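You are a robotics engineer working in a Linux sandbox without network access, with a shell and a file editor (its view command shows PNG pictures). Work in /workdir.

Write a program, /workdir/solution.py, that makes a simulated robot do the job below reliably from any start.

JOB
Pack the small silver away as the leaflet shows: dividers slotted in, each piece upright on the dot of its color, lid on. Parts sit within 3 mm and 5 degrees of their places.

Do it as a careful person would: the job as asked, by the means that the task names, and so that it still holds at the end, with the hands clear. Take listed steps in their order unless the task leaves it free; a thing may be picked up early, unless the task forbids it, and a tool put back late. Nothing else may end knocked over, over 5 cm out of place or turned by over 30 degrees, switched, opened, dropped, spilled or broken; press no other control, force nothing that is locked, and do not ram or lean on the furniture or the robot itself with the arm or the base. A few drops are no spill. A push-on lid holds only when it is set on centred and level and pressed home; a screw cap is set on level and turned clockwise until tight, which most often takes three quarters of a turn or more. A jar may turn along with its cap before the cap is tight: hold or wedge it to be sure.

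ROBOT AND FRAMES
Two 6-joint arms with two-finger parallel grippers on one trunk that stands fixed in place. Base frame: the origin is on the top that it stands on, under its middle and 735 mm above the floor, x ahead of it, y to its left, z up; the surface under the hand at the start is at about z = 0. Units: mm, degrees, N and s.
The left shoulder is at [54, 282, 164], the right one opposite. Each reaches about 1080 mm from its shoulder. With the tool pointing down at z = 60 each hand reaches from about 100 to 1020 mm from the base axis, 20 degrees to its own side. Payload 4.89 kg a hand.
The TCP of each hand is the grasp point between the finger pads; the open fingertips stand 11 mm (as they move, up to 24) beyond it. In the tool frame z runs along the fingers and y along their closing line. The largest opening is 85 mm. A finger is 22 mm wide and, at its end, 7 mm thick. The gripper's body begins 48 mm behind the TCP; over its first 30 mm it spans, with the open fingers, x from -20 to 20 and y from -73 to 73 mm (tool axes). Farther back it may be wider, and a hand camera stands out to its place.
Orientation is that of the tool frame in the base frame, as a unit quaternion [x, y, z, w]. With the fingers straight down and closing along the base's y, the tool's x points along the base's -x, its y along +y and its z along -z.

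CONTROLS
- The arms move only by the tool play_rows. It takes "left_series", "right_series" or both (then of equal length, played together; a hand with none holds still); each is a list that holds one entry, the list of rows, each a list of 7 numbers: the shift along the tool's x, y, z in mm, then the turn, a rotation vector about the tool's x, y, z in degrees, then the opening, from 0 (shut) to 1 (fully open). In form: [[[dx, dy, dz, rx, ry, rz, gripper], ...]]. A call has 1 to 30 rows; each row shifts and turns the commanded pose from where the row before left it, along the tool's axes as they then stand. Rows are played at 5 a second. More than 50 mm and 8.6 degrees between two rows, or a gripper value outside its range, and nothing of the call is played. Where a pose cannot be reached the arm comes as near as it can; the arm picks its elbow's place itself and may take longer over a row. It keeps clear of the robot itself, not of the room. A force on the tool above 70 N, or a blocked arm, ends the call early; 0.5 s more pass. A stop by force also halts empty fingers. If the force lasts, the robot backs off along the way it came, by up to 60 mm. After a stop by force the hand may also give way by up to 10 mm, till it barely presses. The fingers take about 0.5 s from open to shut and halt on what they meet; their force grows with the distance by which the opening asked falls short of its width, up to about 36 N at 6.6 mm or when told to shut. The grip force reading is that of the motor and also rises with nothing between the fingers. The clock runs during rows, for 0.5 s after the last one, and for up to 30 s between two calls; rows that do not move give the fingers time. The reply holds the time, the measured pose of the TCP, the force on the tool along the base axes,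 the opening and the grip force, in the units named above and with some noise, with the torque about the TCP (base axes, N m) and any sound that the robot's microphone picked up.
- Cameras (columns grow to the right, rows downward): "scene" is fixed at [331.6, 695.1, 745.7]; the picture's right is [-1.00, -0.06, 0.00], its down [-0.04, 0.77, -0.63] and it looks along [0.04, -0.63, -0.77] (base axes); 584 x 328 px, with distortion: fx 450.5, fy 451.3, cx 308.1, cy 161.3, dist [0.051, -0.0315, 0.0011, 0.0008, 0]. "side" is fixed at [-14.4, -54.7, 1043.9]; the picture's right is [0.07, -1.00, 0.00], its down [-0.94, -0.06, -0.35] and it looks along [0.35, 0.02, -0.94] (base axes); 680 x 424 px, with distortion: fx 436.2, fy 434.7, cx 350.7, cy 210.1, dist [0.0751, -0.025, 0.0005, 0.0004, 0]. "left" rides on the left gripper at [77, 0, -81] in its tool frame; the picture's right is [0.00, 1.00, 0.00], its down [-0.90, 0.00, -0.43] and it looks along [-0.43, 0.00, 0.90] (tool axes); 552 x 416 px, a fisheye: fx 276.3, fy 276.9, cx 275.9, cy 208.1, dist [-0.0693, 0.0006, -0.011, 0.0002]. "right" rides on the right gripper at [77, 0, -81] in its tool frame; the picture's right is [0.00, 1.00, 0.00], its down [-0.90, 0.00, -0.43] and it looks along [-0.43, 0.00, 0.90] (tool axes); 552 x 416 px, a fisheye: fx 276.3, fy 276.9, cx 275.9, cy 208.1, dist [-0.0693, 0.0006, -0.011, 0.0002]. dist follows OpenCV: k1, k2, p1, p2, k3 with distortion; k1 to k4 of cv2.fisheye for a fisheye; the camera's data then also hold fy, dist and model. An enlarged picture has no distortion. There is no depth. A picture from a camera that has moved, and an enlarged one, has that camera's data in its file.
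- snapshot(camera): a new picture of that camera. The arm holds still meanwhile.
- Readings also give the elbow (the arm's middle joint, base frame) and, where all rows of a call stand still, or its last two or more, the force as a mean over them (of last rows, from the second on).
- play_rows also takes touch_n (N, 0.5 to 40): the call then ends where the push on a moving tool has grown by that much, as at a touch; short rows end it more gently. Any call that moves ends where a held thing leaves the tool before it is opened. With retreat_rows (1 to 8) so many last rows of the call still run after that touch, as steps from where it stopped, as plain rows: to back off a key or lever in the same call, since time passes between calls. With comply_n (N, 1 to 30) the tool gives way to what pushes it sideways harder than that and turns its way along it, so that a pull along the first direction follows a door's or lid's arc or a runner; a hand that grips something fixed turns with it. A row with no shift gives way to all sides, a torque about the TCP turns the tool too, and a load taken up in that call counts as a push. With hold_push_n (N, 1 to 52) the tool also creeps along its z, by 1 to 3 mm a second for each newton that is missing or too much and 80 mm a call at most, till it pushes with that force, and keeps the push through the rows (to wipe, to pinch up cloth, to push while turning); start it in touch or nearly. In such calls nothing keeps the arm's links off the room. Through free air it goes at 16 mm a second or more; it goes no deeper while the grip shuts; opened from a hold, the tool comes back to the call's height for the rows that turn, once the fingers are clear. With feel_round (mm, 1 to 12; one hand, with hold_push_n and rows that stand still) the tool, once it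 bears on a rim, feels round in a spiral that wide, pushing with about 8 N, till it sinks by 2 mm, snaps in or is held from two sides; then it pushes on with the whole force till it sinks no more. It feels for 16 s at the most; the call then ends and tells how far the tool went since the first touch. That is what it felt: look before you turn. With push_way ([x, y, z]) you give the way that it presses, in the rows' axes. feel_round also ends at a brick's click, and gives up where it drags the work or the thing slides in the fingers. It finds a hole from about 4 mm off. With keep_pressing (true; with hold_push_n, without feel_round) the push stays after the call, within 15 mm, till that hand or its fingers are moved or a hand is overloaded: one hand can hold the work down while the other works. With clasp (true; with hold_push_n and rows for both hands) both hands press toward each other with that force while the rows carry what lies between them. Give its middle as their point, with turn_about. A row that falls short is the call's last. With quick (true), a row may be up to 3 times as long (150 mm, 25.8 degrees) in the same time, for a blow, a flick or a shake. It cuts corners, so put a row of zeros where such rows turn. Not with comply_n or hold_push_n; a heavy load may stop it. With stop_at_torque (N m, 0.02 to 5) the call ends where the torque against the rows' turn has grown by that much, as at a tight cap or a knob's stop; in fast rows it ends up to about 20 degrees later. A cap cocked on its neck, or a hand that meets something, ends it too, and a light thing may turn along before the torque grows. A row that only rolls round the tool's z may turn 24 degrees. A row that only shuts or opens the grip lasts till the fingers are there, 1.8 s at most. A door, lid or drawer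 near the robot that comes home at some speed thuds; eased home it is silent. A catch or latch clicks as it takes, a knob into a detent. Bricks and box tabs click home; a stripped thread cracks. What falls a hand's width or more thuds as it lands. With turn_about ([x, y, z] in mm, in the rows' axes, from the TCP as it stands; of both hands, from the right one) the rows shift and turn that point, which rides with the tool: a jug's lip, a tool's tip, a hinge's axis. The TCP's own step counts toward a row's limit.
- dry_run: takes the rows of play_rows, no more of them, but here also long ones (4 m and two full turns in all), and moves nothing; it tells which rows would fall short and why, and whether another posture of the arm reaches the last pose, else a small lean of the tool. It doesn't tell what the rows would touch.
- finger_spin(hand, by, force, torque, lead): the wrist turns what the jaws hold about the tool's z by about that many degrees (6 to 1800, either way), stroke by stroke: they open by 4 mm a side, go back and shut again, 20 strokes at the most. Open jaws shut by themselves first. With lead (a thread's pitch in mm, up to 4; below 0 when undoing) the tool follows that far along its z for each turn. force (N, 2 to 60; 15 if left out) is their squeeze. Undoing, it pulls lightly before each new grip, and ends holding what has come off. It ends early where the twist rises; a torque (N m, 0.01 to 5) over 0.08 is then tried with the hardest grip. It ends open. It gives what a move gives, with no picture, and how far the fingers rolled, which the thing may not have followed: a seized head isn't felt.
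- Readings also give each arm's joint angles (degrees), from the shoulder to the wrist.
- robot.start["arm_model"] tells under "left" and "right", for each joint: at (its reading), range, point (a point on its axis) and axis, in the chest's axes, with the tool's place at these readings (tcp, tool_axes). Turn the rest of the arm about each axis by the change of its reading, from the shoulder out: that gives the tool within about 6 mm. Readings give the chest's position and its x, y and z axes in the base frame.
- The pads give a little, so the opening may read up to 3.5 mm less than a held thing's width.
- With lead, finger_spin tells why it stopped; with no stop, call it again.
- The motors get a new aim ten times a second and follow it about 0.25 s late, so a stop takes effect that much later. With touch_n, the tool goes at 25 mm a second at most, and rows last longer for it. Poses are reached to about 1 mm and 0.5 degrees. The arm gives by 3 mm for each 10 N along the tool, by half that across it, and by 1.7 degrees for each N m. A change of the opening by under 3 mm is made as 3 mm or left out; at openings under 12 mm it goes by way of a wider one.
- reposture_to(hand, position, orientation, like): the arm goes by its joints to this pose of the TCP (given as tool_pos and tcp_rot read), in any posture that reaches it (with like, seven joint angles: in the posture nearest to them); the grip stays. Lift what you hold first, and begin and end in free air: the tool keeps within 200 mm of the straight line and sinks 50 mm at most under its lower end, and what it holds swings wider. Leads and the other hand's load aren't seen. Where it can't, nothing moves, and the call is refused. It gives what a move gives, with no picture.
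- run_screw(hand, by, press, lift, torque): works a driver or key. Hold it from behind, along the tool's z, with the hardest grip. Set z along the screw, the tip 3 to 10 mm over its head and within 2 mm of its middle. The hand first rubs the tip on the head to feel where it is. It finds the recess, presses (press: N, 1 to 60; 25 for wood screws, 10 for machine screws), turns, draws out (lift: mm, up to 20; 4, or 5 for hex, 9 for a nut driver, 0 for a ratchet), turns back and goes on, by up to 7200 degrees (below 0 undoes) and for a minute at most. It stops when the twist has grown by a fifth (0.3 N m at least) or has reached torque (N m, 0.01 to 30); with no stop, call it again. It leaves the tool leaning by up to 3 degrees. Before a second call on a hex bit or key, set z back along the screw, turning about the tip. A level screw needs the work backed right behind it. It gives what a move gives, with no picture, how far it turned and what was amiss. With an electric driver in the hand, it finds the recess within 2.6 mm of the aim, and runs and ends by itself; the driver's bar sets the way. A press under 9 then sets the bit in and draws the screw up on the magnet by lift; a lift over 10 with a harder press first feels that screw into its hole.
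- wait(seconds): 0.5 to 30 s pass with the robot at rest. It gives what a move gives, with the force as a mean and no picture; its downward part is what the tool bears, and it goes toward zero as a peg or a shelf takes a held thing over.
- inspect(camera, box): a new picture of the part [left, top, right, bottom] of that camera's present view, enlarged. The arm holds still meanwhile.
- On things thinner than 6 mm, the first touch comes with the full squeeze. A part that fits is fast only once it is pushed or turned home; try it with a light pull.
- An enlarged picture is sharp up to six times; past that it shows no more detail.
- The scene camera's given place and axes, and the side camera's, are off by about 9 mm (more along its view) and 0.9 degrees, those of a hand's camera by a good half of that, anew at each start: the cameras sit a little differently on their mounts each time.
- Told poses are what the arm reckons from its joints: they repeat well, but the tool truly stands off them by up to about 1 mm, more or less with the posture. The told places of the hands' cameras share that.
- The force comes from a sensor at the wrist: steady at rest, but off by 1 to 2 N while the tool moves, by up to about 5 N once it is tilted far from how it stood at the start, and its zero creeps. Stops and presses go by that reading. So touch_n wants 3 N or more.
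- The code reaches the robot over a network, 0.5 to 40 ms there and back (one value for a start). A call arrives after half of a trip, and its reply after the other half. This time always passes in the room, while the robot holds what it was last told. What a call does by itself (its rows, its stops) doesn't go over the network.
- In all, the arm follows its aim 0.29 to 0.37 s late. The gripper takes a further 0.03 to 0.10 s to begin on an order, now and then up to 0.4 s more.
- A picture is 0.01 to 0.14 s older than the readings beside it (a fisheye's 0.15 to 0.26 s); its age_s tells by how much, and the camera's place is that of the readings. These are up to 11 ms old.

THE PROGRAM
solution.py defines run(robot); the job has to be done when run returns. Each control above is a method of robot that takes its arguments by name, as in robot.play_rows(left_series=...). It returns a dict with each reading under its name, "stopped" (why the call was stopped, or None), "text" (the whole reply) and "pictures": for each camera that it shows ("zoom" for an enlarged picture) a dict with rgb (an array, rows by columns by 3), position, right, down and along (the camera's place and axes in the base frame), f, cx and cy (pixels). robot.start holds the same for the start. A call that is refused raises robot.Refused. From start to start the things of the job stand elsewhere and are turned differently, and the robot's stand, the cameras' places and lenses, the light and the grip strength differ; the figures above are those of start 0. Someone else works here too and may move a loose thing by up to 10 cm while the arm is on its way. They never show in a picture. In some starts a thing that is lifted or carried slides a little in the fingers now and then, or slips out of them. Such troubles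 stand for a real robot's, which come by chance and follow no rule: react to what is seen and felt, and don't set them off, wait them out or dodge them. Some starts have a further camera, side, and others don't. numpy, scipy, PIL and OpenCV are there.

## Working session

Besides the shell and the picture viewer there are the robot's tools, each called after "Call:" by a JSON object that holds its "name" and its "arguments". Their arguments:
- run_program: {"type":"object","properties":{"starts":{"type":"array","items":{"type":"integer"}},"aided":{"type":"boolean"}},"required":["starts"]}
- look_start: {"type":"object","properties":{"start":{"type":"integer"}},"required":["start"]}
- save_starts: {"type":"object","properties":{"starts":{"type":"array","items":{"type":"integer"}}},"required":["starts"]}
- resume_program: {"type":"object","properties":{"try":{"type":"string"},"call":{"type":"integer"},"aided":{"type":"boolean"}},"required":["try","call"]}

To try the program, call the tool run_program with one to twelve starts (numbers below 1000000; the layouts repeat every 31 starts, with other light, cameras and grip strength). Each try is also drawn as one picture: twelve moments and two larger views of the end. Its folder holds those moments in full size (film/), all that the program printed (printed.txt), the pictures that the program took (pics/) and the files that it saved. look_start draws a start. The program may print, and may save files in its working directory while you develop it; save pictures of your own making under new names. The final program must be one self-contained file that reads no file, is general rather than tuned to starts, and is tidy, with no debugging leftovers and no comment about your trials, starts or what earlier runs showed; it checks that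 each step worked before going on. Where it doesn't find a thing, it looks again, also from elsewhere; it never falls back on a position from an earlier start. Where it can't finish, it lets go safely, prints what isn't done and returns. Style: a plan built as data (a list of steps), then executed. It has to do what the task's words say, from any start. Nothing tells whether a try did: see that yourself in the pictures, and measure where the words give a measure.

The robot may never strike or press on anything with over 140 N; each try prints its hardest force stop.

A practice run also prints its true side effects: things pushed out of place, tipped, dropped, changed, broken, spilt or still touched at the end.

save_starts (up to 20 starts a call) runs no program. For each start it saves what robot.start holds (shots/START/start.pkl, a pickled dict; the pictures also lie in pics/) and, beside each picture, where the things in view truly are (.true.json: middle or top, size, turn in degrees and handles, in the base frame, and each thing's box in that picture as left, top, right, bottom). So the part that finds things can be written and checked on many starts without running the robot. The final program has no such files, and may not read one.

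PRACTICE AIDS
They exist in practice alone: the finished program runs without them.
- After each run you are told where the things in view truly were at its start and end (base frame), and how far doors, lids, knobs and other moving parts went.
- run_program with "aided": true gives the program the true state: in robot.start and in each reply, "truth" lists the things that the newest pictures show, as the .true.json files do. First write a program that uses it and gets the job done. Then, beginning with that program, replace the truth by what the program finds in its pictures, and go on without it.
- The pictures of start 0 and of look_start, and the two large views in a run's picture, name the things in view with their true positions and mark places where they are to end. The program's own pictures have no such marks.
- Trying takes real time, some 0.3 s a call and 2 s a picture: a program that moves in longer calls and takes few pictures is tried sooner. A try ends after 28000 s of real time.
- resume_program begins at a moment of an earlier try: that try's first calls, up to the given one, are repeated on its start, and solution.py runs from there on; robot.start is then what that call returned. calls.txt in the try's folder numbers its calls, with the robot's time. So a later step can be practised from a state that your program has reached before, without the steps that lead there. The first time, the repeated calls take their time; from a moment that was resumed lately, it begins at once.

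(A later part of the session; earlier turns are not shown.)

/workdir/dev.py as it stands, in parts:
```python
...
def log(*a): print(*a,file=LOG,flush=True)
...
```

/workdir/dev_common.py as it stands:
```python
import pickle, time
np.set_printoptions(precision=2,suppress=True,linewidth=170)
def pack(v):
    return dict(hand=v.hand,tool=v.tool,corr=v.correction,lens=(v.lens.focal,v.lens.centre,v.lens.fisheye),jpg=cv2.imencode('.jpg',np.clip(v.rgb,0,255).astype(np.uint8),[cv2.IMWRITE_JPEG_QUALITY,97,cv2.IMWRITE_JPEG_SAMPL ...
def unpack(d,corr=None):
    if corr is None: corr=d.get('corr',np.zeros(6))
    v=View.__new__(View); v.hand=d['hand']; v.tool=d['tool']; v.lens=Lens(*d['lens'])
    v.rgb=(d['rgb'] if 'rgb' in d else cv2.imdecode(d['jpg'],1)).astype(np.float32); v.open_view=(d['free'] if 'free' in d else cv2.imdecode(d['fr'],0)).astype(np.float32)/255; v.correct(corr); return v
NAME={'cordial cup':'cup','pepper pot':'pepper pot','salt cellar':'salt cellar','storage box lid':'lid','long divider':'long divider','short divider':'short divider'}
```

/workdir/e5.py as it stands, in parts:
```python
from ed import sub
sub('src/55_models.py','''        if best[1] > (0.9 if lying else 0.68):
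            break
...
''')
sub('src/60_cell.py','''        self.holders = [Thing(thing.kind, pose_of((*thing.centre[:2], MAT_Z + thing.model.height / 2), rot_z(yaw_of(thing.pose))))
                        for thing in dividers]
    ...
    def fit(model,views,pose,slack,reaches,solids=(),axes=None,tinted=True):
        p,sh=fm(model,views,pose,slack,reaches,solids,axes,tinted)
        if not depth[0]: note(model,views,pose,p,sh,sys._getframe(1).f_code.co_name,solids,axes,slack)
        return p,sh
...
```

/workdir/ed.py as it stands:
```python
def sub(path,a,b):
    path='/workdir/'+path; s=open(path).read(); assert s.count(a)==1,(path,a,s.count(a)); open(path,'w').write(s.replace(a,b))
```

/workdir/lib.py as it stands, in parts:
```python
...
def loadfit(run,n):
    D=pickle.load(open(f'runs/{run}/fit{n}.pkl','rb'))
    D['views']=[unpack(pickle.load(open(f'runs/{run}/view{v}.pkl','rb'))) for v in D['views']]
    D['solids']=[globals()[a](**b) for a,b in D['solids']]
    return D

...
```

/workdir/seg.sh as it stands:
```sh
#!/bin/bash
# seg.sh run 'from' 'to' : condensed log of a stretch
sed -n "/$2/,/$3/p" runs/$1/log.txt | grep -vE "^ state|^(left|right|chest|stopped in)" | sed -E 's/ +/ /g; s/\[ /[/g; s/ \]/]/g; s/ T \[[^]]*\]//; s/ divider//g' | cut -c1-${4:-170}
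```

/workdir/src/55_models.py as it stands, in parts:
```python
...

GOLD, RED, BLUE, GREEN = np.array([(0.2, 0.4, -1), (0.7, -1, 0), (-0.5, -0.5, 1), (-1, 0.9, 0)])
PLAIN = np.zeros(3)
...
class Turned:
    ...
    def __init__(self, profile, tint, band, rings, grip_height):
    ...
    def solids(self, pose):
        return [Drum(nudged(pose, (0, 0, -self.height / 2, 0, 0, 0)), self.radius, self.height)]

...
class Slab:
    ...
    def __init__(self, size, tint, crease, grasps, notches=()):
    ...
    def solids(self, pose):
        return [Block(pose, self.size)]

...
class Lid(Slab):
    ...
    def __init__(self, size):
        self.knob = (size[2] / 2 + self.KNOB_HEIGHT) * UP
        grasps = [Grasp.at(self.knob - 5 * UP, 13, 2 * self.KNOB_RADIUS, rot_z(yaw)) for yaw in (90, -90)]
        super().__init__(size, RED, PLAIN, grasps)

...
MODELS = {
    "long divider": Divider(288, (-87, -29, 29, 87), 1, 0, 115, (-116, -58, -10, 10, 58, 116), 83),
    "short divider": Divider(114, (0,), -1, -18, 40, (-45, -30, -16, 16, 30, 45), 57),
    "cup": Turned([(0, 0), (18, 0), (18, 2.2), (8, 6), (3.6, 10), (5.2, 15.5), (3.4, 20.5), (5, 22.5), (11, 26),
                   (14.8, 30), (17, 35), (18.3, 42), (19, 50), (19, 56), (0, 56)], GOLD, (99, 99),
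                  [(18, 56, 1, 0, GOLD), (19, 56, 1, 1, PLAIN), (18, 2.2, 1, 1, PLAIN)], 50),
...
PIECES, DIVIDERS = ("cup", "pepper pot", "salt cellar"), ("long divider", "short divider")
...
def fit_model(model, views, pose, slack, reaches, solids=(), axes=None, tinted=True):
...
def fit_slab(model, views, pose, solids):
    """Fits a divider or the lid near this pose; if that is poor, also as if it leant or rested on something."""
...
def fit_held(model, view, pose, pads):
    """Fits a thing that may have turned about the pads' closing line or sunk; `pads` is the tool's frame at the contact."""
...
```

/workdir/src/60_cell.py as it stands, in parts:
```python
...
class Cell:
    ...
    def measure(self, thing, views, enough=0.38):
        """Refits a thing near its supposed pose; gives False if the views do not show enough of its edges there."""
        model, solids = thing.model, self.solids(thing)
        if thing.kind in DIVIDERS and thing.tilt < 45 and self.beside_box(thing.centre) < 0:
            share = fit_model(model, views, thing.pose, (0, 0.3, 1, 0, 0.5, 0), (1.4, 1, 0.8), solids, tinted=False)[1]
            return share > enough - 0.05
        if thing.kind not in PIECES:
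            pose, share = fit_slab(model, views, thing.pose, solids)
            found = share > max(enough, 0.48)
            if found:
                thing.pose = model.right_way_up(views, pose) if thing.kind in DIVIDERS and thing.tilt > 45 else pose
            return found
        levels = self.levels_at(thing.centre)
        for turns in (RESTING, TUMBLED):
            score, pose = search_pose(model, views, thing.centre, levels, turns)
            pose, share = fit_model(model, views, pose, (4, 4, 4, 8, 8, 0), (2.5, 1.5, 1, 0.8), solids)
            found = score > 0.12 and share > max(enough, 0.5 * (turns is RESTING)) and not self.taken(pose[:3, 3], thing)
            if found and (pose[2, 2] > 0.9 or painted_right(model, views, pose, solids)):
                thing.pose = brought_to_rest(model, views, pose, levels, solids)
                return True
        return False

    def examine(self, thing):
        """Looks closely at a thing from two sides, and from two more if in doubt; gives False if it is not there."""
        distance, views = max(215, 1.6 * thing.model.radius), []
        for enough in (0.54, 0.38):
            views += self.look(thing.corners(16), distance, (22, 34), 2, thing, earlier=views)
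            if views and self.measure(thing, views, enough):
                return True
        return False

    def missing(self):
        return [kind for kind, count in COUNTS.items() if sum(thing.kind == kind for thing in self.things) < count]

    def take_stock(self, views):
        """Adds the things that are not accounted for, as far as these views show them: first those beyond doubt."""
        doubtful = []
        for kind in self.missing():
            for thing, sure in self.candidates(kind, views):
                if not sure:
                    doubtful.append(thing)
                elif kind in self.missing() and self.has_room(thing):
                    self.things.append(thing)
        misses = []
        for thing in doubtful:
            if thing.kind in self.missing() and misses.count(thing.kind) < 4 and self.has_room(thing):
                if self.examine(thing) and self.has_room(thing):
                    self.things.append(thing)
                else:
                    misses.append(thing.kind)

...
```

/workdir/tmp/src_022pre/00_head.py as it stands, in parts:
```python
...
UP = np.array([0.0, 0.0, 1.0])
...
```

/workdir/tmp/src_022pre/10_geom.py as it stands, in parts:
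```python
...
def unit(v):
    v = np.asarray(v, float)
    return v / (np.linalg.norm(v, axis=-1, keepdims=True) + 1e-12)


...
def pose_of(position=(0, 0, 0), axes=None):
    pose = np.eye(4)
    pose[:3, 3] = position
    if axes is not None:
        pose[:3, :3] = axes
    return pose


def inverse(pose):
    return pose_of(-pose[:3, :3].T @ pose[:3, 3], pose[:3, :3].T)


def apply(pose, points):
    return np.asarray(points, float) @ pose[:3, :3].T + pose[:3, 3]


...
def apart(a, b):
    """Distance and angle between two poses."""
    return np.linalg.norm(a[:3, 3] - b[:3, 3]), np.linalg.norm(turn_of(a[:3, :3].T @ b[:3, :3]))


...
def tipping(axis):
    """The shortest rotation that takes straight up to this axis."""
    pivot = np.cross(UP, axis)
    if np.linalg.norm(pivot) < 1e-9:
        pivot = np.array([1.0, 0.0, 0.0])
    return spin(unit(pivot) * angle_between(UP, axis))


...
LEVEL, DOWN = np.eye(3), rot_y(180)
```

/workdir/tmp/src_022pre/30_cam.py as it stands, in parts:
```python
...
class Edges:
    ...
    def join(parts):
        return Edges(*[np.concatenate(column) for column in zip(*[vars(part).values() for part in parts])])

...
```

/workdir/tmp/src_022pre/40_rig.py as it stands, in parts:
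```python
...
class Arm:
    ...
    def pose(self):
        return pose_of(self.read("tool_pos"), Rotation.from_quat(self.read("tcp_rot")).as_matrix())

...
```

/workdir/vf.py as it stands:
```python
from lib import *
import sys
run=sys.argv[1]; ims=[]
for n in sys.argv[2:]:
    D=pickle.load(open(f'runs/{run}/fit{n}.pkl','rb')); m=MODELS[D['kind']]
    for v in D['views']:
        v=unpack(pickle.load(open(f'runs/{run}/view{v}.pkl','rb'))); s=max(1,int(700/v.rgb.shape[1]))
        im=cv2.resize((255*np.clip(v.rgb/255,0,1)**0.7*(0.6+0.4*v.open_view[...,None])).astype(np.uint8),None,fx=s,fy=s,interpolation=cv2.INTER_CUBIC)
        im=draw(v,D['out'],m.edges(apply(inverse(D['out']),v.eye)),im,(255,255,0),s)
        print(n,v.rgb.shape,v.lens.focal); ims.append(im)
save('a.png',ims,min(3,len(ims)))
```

```bash
cd /workdir; ./seg.sh 023_start2 "== check the" "== take" 160 | grep -v "measure\|brought"; for r in 15 5 7; do grep -E "find_box|has_slid True|NOT SHOWN|pull_free" runs/023_start$r/log.txt; grep -E "fit_box" runs/023_start$r/log.txt | awk '{printf "%s ", $NF}'; echo; grep -E "feel_ends" runs/023_start$r/log.txt | sed 's/.*s \[/[/' | tr '\n' ' '; echo; grep -E "held lid" runs/023_start$r/log.txt | cut -c1-150; done
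```

```text
== check the pieces and put the lid on c914 700s
 fit_box c923 0.8s [0.59 0.05 0.] 0.00 sh=0.76
 find_box c923 6.4s [236.1 -3.22 19.94] 0.01
 fit133 c947 slab lid sh=0.74 at=[404.3 -2.9 40.] mv=3.8/0.2 t=0.0 y=-90.0 err=[1.3 0.1 -0.] tt=0
 next_move c947 0.2s lid [404.27 -2.9 40.] tilt 0 -> left cost 0.3/0.2 slant 0 legs 2 goals 1 [236.1 -3.22 50.94]
 fit134 c951 confirm lid sh=0.80 at=[403.7 -2.6 40.] mv=0.6/0.0 t=0.0 y=-90.0 err=[0.7 0.4 -0.] tt=0
 fit135 c961 confirm lid sh=0.95 at=[403.7 -2.8 40.] mv=0.6/0.0 t=0.0 y=-90.0 err=[0.7 0.2 -0.] tt=0
 pick c963 11.7s opening 23.7 F [-0.3 0.1 -3.7]
 fit136 c967 held lid sh=0.29 at=[236.4 -2.7 157.4] mv=0.0/0.0 t=0.2 y=-90.2 err=[1.4 -0.8 0.4] tt=0
!! check the pieces and put the lid on: the lid has slid in the fingers
 fit137 c968 held lid sh=0.28 at=[236.4 -2.7 157.4] mv=0.0/0.0 t=0.2 y=-90.2 err=[1.4 -0.8 0.4] tt=0
 call 980 {'touch_n': 5} pos [405.3, -3.5, 102.9] F [-1.3, -0.2, -3.0] touch []
 lower c980 8.4s short 0.4 goal [404.27 -2.9 40.] -89.99
 put_back c982 14.5s done
 fit_box c992 0.7s [0.43 0.12 0.] 0.00 sh=0.77
 find_box c992 6.5s [236.1 -3.22 19.94] 0.01
 fit_box c1001 0.6s [0.39 0.05 0.] -0.01 sh=0.75
 find_box c1001 5.5s [236.1 -3.22 19.94] 0.01
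 fit158 c1025 slab lid sh=0.70 at=[405. -3.6 40.] mv=1.0/0.4 t=0.0 y=-89.6 err=[1. 0.4 0.] tt=0
 next_move c1025 0.1s lid [405. -3.62 40.] tilt 0 -> left cost 0.3/0.2 slant 0 legs 2 goals 1 [236.1 -3.22 50.94]
 fit159 c1029 confirm lid sh=0.81 at=[404.5 -3.8 40.] mv=0.6/0.1 t=0.0 y=-89.7 err=[0.5 0.2 -0.] tt=0
 fit160 c1039 confirm lid sh=0.76 at=[404.1 -3.1 40.] mv=1.0/0.0 t=0.0 y=-89.6 err=[0.1 0.9 0.] tt=0
 pick c1041 9.9s opening 23.7 F [-0.4 0.2 -3.1]
 fit161 c1045 held lid sh=0.52 at=[234.9 -3.4 157.7] mv=0.6/0.5 t=0.2 y=-89.6 err=[-0.2 -0.4 -0.3] tt=0
 call 1055 {'touch_n': 5} pos [236.6, -2.4, 113.5] F [-0.2, -0.4, -2.0] touch []
 lower c1055 8.5s short 0.1 goal [236.1 -3.22 50.94] -89.99
 call 1056 {'hold_push_n': 28} pos [236.8, -2.8, 113.2] F [-4.8, 5.9, 26.3] []
 press_home c1056 1.8s short -0.2
 fit162 c1065 slab lid sh=0.69 at=[236.3 -3.8 51.5] mv=0.8/0.2 t=0.2 y=-90.0 err=[1.2 -0.8 0.5] tt=0
== take the hands away c1065 824s
 find_box c1026 6.1s [235.3   47.08  20.23] -0.10
sh=0.93 sh=0.98 sh=0.97 sh=0.97 sh=0.96 sh=0.70 
[-1.63 -1.83] [-1.73 -1.53] [-1.53 -1.43] [-1.63 -1.63] [-1.63 -1.63] 
  fit144 c1070 held lid sh=0.58 at=[235.4  47.1 157.9] mv=0.0/0.0 t=0.0 y=-90.1 err=[ 0.4  0.1 -0.1] tt=0
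 find_box c928 12.3s [235.72  47.39  19.92] 0.06
 find_box c1027 6.0s [235.72  47.39  19.92] 0.06
sh=0.90 sh=0.89 sh=0.96 sh=0.97 sh=0.93 sh=0.79 sh=0.74 
[-1.03 -0.93] [-0.93 -0.63] [-0.73 -0.83] [-0.93 -0.93] [-0.83 -0.63] 
  fit146 c1071 held lid sh=0.41 at=[235.9  48.  158. ] mv=0.0/0.0 t=0.2 y=-90.3 err=[1. 0. 0.] tt=0
 shows c643 0.0s NOT SHOWN cup [ 246. -330.   28.]
 find_box c926 12.5s [234.96  47.29  20.58] -0.00
sh=0.95 sh=0.94 sh=0.94 sh=0.96 sh=0.93 sh=0.73 
[-1.35 -1.95] [-1.25 -1.25] [-1.25 -1.25] [-1.35 -1.15] [-0.95 -1.15] 
  fit132 c970 held lid sh=0.79 at=[236.4  45.7 158.5] mv=1.1/0.5 t=0.3 y=-89.4 err=[ 0.4 -0.3  0.5] tt=0
```

```bash
cd /workdir && python3 vf.py 023_start2 136 161 && cp tmp/a.png tmp/b.png && python3 vf.py 023_start5 146 && python3 - <<'EOF'
import cv2,numpy as np
a=cv2.imread('tmp/b.png'); b=cv2.imread('tmp/a.png'); print(a.shape,b.shape)
h=max(a.shape[0],b.shape[0]); o=np.zeros((h,a.shape[1]+b.shape[1],3),np.uint8); o[:a.shape[0],:a.shape[1]]=a; o[:b.shape[0],a.shape[1]:]=b
cv2.imwrite('tmp/a.png',o)
EOF
```

```text
136 (552, 552, 3) [222.6 222.6]
161 (552, 552, 3) [222.6 222.6]
146 (552, 552, 3) [222.6 222.6]
(552, 1104, 3) (552, 552, 3)
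```

View /workdir/tmp/a.png

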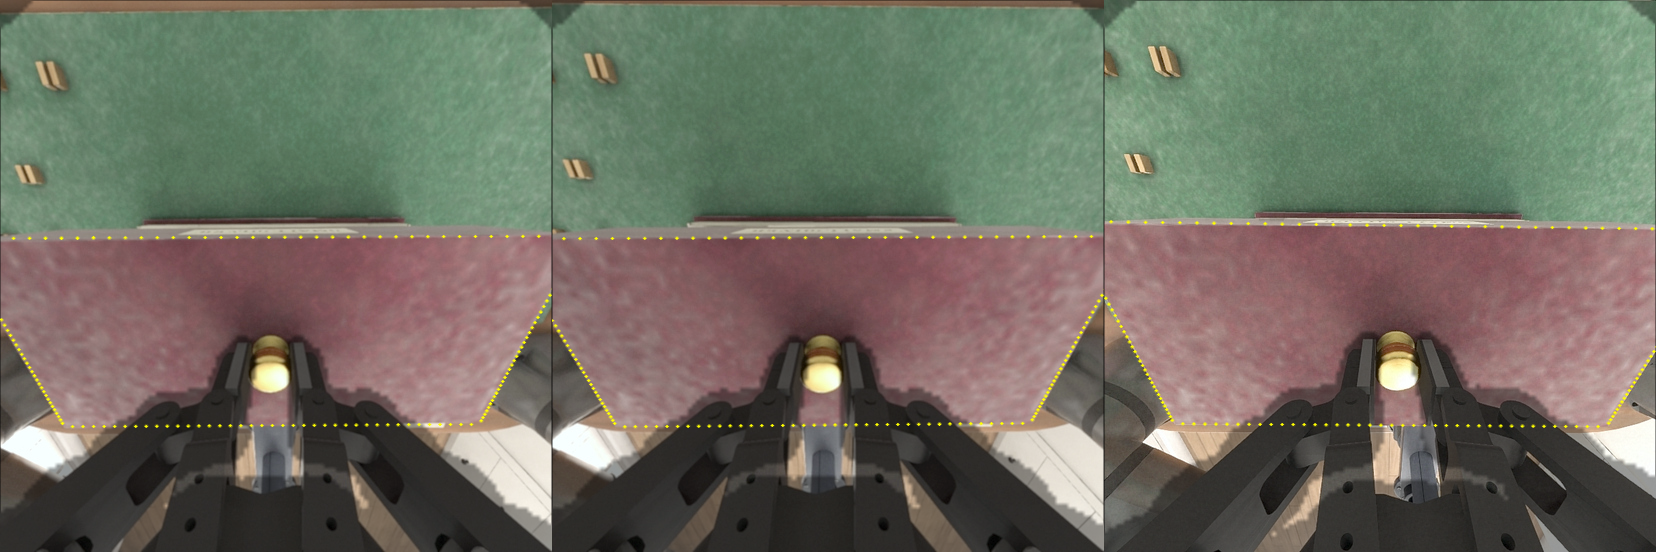

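```bash
cd /workdir && cat > t21.py <<'EOF'
from lib import *
import re
cases=[]
for f in sorted(glob.glob('runs/0[12][0-9]_*/log.txt')):
    if f<'runs/018': continue
    seen=set()
    for l in open(f):
        m=re.match(r'\s+fit(\d+) c(\d+) (held|fit_held) lid',l)
        if m and m[2] not in seen: seen.add(m[2]); cases.append((f.split('/')[1],int(m[1])))
if __name__=='__main__':
  m=MODELS['lid']
  for run,n in cases:
    D=loadfit(run,n); v=D['views'][0]; pose=D['pose']; out=[]
    for tint in (RED,PLAIN,np.array([0.7,-1,-0.3]),np.array([1,-1,0]),np.array([1,-1.3,0])):
        mm=Lid((306,132,64)); 
        for _,_,e in mm.sides: e.tint=e.tint*0+tint
        near,sh=fit_model(mm,[v],pose,(1,1,0,0,0,0),(1.2,0.8),axes=tipping(unit(v.eye-pose[:3,3])))
        out.append(f'{sh:.2f}/{apart(near,pose)[0]:.1f}')
    t=D['truth']; print(run,n,' '.join(out),(pose[:3,3]-t['centre']+12*UP).round(1),t['tilt'])
EOF
python3 t21.py
```

```text
019_start10 424 0.60/1.2 0.46/1.6 0.61/1.0 0.47/0.7 0.49/0.6 [ 0.8  0.5 -0. ] 0
019_start16 397 0.46/1.6 0.52/1.0 0.53/1.0 0.47/0.9 0.44/1.6 [-1.8  0.2  0.5] 1
019_start25 357 0.66/0.5 0.56/0.8 0.64/0.3 0.64/0.7 0.65/0.6 [ 0.4 -0.3  0.6] 0
019_start6 408 0.55/0.5 0.52/0.1 0.60/0.1 0.58/0.5 0.61/0.5 [ 1.3  0.3 -0.3] 0
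019_start6 437 0.55/0.5 0.51/0.1 0.60/0.1 0.54/0.5 0.60/0.5 [ 1.3  0.3 -0.3] 0
019_start6 469 0.53/0.7 0.34/0.5 0.49/0.5 0.53/0.5 0.54/0.7 [ 1.7  0.1 -0.4] 0
021_start1 386 0.33/0.6 0.65/0.8 0.33/0.6 0.52/0.8 0.43/0.6 [-0.2  0.1 -0.7] 1
021_start14 426 0.42/0.4 0.61/1.5 0.37/0.3 0.58/1.5 0.45/0.1 [-0.7  0.1 -0.4] 0
021_start30 296 0.42/0.6 0.70/1.6 0.40/1.9 0.62/1.1 0.48/1.2 [ 0.1 -0.3  0.5] 0
021_start4 338 0.11/0.6 0.20/0.3 0.18/0.5 0.21/2.4 0.17/1.0 [-2.5 -0.   4.8] 0
021_start4 367 0.84/0.3 0.78/0.7 0.80/0.4 0.77/0.4 0.83/0.4 [-0.3 -0.5  0.8] 0
023_start15 144 0.57/0.2 0.41/0.2 0.56/0.4 0.50/0.3 0.57/0.2 [ 0.4  0.1 -0.1] 0
023_start2 136 0.28/0.8 0.71/1.0 0.25/1.2 0.60/1.0 0.40/0.2 [ 1.4 -0.7  0.4] 0
023_start2 137 0.24/0.4 0.75/1.0 0.19/1.1 0.56/1.0 0.39/0.1 [ 1.4 -0.7  0.4] 0
023_start2 161 0.41/0.7 0.75/1.0 0.34/2.8 0.72/1.0 0.45/0.7 [ 0.3 -0.3  0. ] 0
023_start5 146 0.42/1.0 0.66/0.9 0.35/2.0 0.67/0.7 0.55/1.1 [0.9 0.  0. ] 0
023_start7 132 0.71/1.8 0.63/1.8 0.74/1.8 0.64/1.7 0.74/1.7 [-0.4 -0.3 -0.3] 0
```

```bash
cd /workdir && cat > t22.py <<'EOF'
from t21 import *
m0=MODELS['lid']; mm=Lid((306,132,64))
for _,_,e in mm.sides: e.tint=e.tint*0+np.array([1,-1,0])
out=[]
for f in sorted(glob.glob('runs/02[13]_*/log.txt')):
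    run=f.split('/')[1]
    for l in open(f):
        g=re.match(r'\s+fit(\d+) c(\d+) (slab|measure|confirm) lid',l)
        if g:
            D=loadfit(run,int(g[1])); r=[]
            for m in (m0,mm):
                p,sh=fit_slab(m,D['views'],D['pose'],D['solids']) if g[3]!='confirm' else fit_model(m,D['views'],D['pose'],(3,3,0,0,0,2),(4,2,1.2,0.8),D['solids'],LEVEL)
                r.append(f"{sh:.2f}/{np.linalg.norm(p[:3,3]+12*UP-D['truth']['centre']):.1f}")
            out.append(g[3][0]+':'+'>'.join(r))
print(' '.join(out))
for run,n in cases:
    D=loadfit(run,n); v=D['views'][0]; pose=D['pose']; g=m0.grasps[int(apply(inverse(pose),v.eye)[1]>0)]; pads=pose_of(apply(pose,g.contact),v.tool[:3,:3]); t=D['truth']; r=[]
    for m in (m0,mm):
        p,sh=fit_held(m,v,pose,pads); r.append(f"{sh:.2f} mv {apart(p,pose)[0]:.1f}/{apart(p,pose)[1]:.1f} e{(p[:3,3]+12*p[:3,2]-t['centre']).round(1)}")
    print(run,n,' | '.join(r))
EOF
python3 t22.py
```

```text
m:0.80/0.2>0.89/0.3 c:0.92/0.2>0.83/0.6 c:0.69/0.6>0.69/0.6 m:0.74/0.7>0.85/0.9 m:0.68/0.6>0.91/0.5 c:0.66/0.7>0.65/0.5 c:0.60/0.5>0.65/0.5 m:0.81/0.7>0.80/0.9 m:0.82/0.3>0.89/0.6 c:0.82/0.6>0.92/0.6 c:0.73/0.9>0.64/0.9 m:0.77/1.0>0.80/1.0 m:0.78/0.8>0.91/0.8 c:0.84/0.4>0.82/0.7 c:0.59/0.4>0.53/0.6 m:0.68/1.7>0.84/1.4 s:0.70/0.5>0.93/0.3 c:0.95/0.6>0.76/0.5 c:0.60/0.9>0.51/1.0 s:0.82/0.2>0.89/0.4 s:0.74/1.3>0.93/1.0 c:0.79/0.8>0.89/1.0 c:0.90/0.7>0.89/0.8 s:0.70/1.1>0.90/0.8 c:0.78/0.5>0.92/0.8 c:0.75/0.2>0.71/1.0 s:0.68/1.5>0.72/1.8 s:0.73/1.0>0.97/1.0 c:0.81/0.8>0.96/1.1 c:0.96/0.5>0.86/0.5 s:0.83/0.9>0.89/1.2 s:0.71/0.7>0.97/0.7 c:0.75/0.8>0.71/0.2 c:0.58/1.0>0.48/2.0 s:0.85/1.1>0.83/1.2
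019_start10 424 0.92 mv 0.6/0.4 e[1.  0.3 0.5] | 0.88 mv 0.8/0.4 e[1.  0.4 0.7]
019_start16 397 0.79 mv 1.0/0.7 e[-0.9  0.2  0.4] | 0.76 mv 1.2/0.7 e[-0.8  0.2  0.5]
019_start25 357 0.66 mv 0.0/0.0 e[ 0.4 -0.3  0.6] | 0.64 mv 0.0/0.0 e[ 0.4 -0.3  0.6]
019_start6 408 0.84 mv 0.5/0.1 e[1.3 0.3 0.2] | 0.84 mv 0.7/0.2 e[1.4 0.3 0.3]
019_start6 437 0.84 mv 0.5/0.1 e[1.3 0.3 0.1] | 0.83 mv 0.7/0.2 e[1.4 0.3 0.4]
019_start6 469 0.85 mv 0.6/0.3 e[1.6 0.1 0.2] | 0.82 mv 0.8/0.3 e[1.6 0.1 0.4]
021_start1 386 0.33 mv 0.0/0.0 e[-0.1  0.2 -0.7] | 0.75 mv 1.9/0.3 e[-0.1 -1.1  0.7]
021_start14 426 0.42 mv 0.0/0.0 e[-0.7  0.1 -0.4] | 0.67 mv 1.6/0.4 e[-0.7 -1.5 -0.5]
021_start30 296 0.42 mv 0.0/0.0 e[ 0.1 -0.3  0.5] | 0.62 mv 0.0/0.0 e[ 0.1 -0.3  0.5]
021_start4 338 0.85 mv 4.2/2.0 e[-0.5 -0.3  1.1] | 0.84 mv 4.1/2.1 e[-0.5 -0.4  1.2]
021_start4 367 0.84 mv 0.0/0.0 e[-0.3 -0.4  0.8] | 0.77 mv 0.0/0.0 e[-0.3 -0.4  0.8]
023_start15 144 0.57 mv 0.0/0.0 e[ 0.4  0.1 -0.1] | 0.50 mv 0.0/0.0 e[ 0.4  0.1 -0.1]
023_start2 136 0.28 mv 0.0/0.0 e[ 1.4 -0.8  0.4] | 0.84 mv 0.4/0.5 e[ 1.2 -0.9  0.8]
023_start2 137 0.24 mv 0.0/0.0 e[ 1.4 -0.8  0.4] | 0.82 mv 0.4/0.5 e[ 1.2 -0.9  0.8]
023_start2 161 0.41 mv 0.0/0.0 e[ 0.4 -0.3  0. ] | 0.72 mv 0.0/0.0 e[ 0.4 -0.3  0. ]
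023_start5 146 0.42 mv 0.0/0.0 e[1. 0. 0.] | 0.67 mv 0.0/0.0 e[1. 0. 0.]
023_start7 132 0.79 mv 1.1/0.5 e[ 0.4 -0.3  0.5] | 0.75 mv 1.3/0.5 e[ 0.6 -0.4  0.6]
```

```bash
cd /workdir && cat > e6.py <<'EOF'
from ed import sub
sub('src/55_models.py','''GOLD, RED, BLUE, GREEN = np.array([(0.2, 0.4, -1), (0.7, -1, 0), (-0.5, -0.5, 1), (-1, 0.9, 0)])''','''GOLD, RED, MAROON, BLUE, GREEN = np.array([(0.2, 0.4, -1), (0.7, -1, 0), (1, -1, 0), (-0.5, -0.5, 1), (-1, 0.9, 0)])''')
sub('src/55_models.py','super().__init__(size, RED, PLAIN, grasps)','super().__init__(size, MAROON, PLAIN, grasps)')
f='src/60_cell.py'
sub(f,'''        model, solids = thing.model, self.solids(thing)
        if thing.kind in DIVIDERS and thing.tilt < 45''','''        model, solids = thing.model, self.solids(thing)
        if not views:
            return False
        if thing.kind in DIVIDERS and thing.tilt < 45''')
sub(f,'if views and self.measure(thing, views, enough):','if self.measure(thing, views, enough):')
sub(f,'''        for kind in self.missing():
            for thing, sure''','''        for kind in self.missing() if views else ():
            for thing, sure''')
EOF
python3 e6.py && ./mk.sh && python3 -c "import solution" && cat > rep.sh <<'EOF'
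#!/bin/bash
# rep.sh run : troubles and margins of each start of a run
for d in runs/$1_*; do echo "$d: $(grep -c '^!!' $d/log.txt) msgs; slid $(grep -c 'has_slid True' $d/log.txt); box $(grep fit_box $d/log.txt | awk '{print substr($NF,4)}' | sort | head -1); held $(grep ' held ' $d/log.txt | sed 's/.*sh=//; s/ .*//' | sort | head -2 | tr '\n' ' '); maxcost $(grep -o 'cost [0-9.]*' $d/log.txt | cut -d' ' -f2 | sort -n | tail -1); moves $(grep -c ' pick ' $d/log.txt); catches $(grep slot_in $d/log.txt | sed 's/.*short //; s/ .*//' | tr '\n' ' ')"; done
EOF
chmod +x rep.sh; ./rep.sh 023
```

```text
runs/023_start15: 1 msgs; slid 0; box 0.70; held 0.44 0.54 ; maxcost 8.3; moves 18; catches -0.6 -0.5 -0.3 -0.5 -0.5 
runs/023_start2: 2 msgs; slid 0; box 0.75; held 0.28 0.29 ; maxcost 8.2; moves 17; catches 0.1 0.3 0.1 0.2 0.1 
runs/023_start5: 2 msgs; slid 0; box 0.74; held 0.41 0.62 ; maxcost 8.7; moves 18; catches -0.2 -0.1 -0.3 -0.1 -0.1 
runs/023_start7: 1 msgs; slid 0; box 0.73; held 0.52 0.62 ; maxcost 9.4; moves 16; catches -0.2 -0.1 -0.3 -0.5 -0.0 
```

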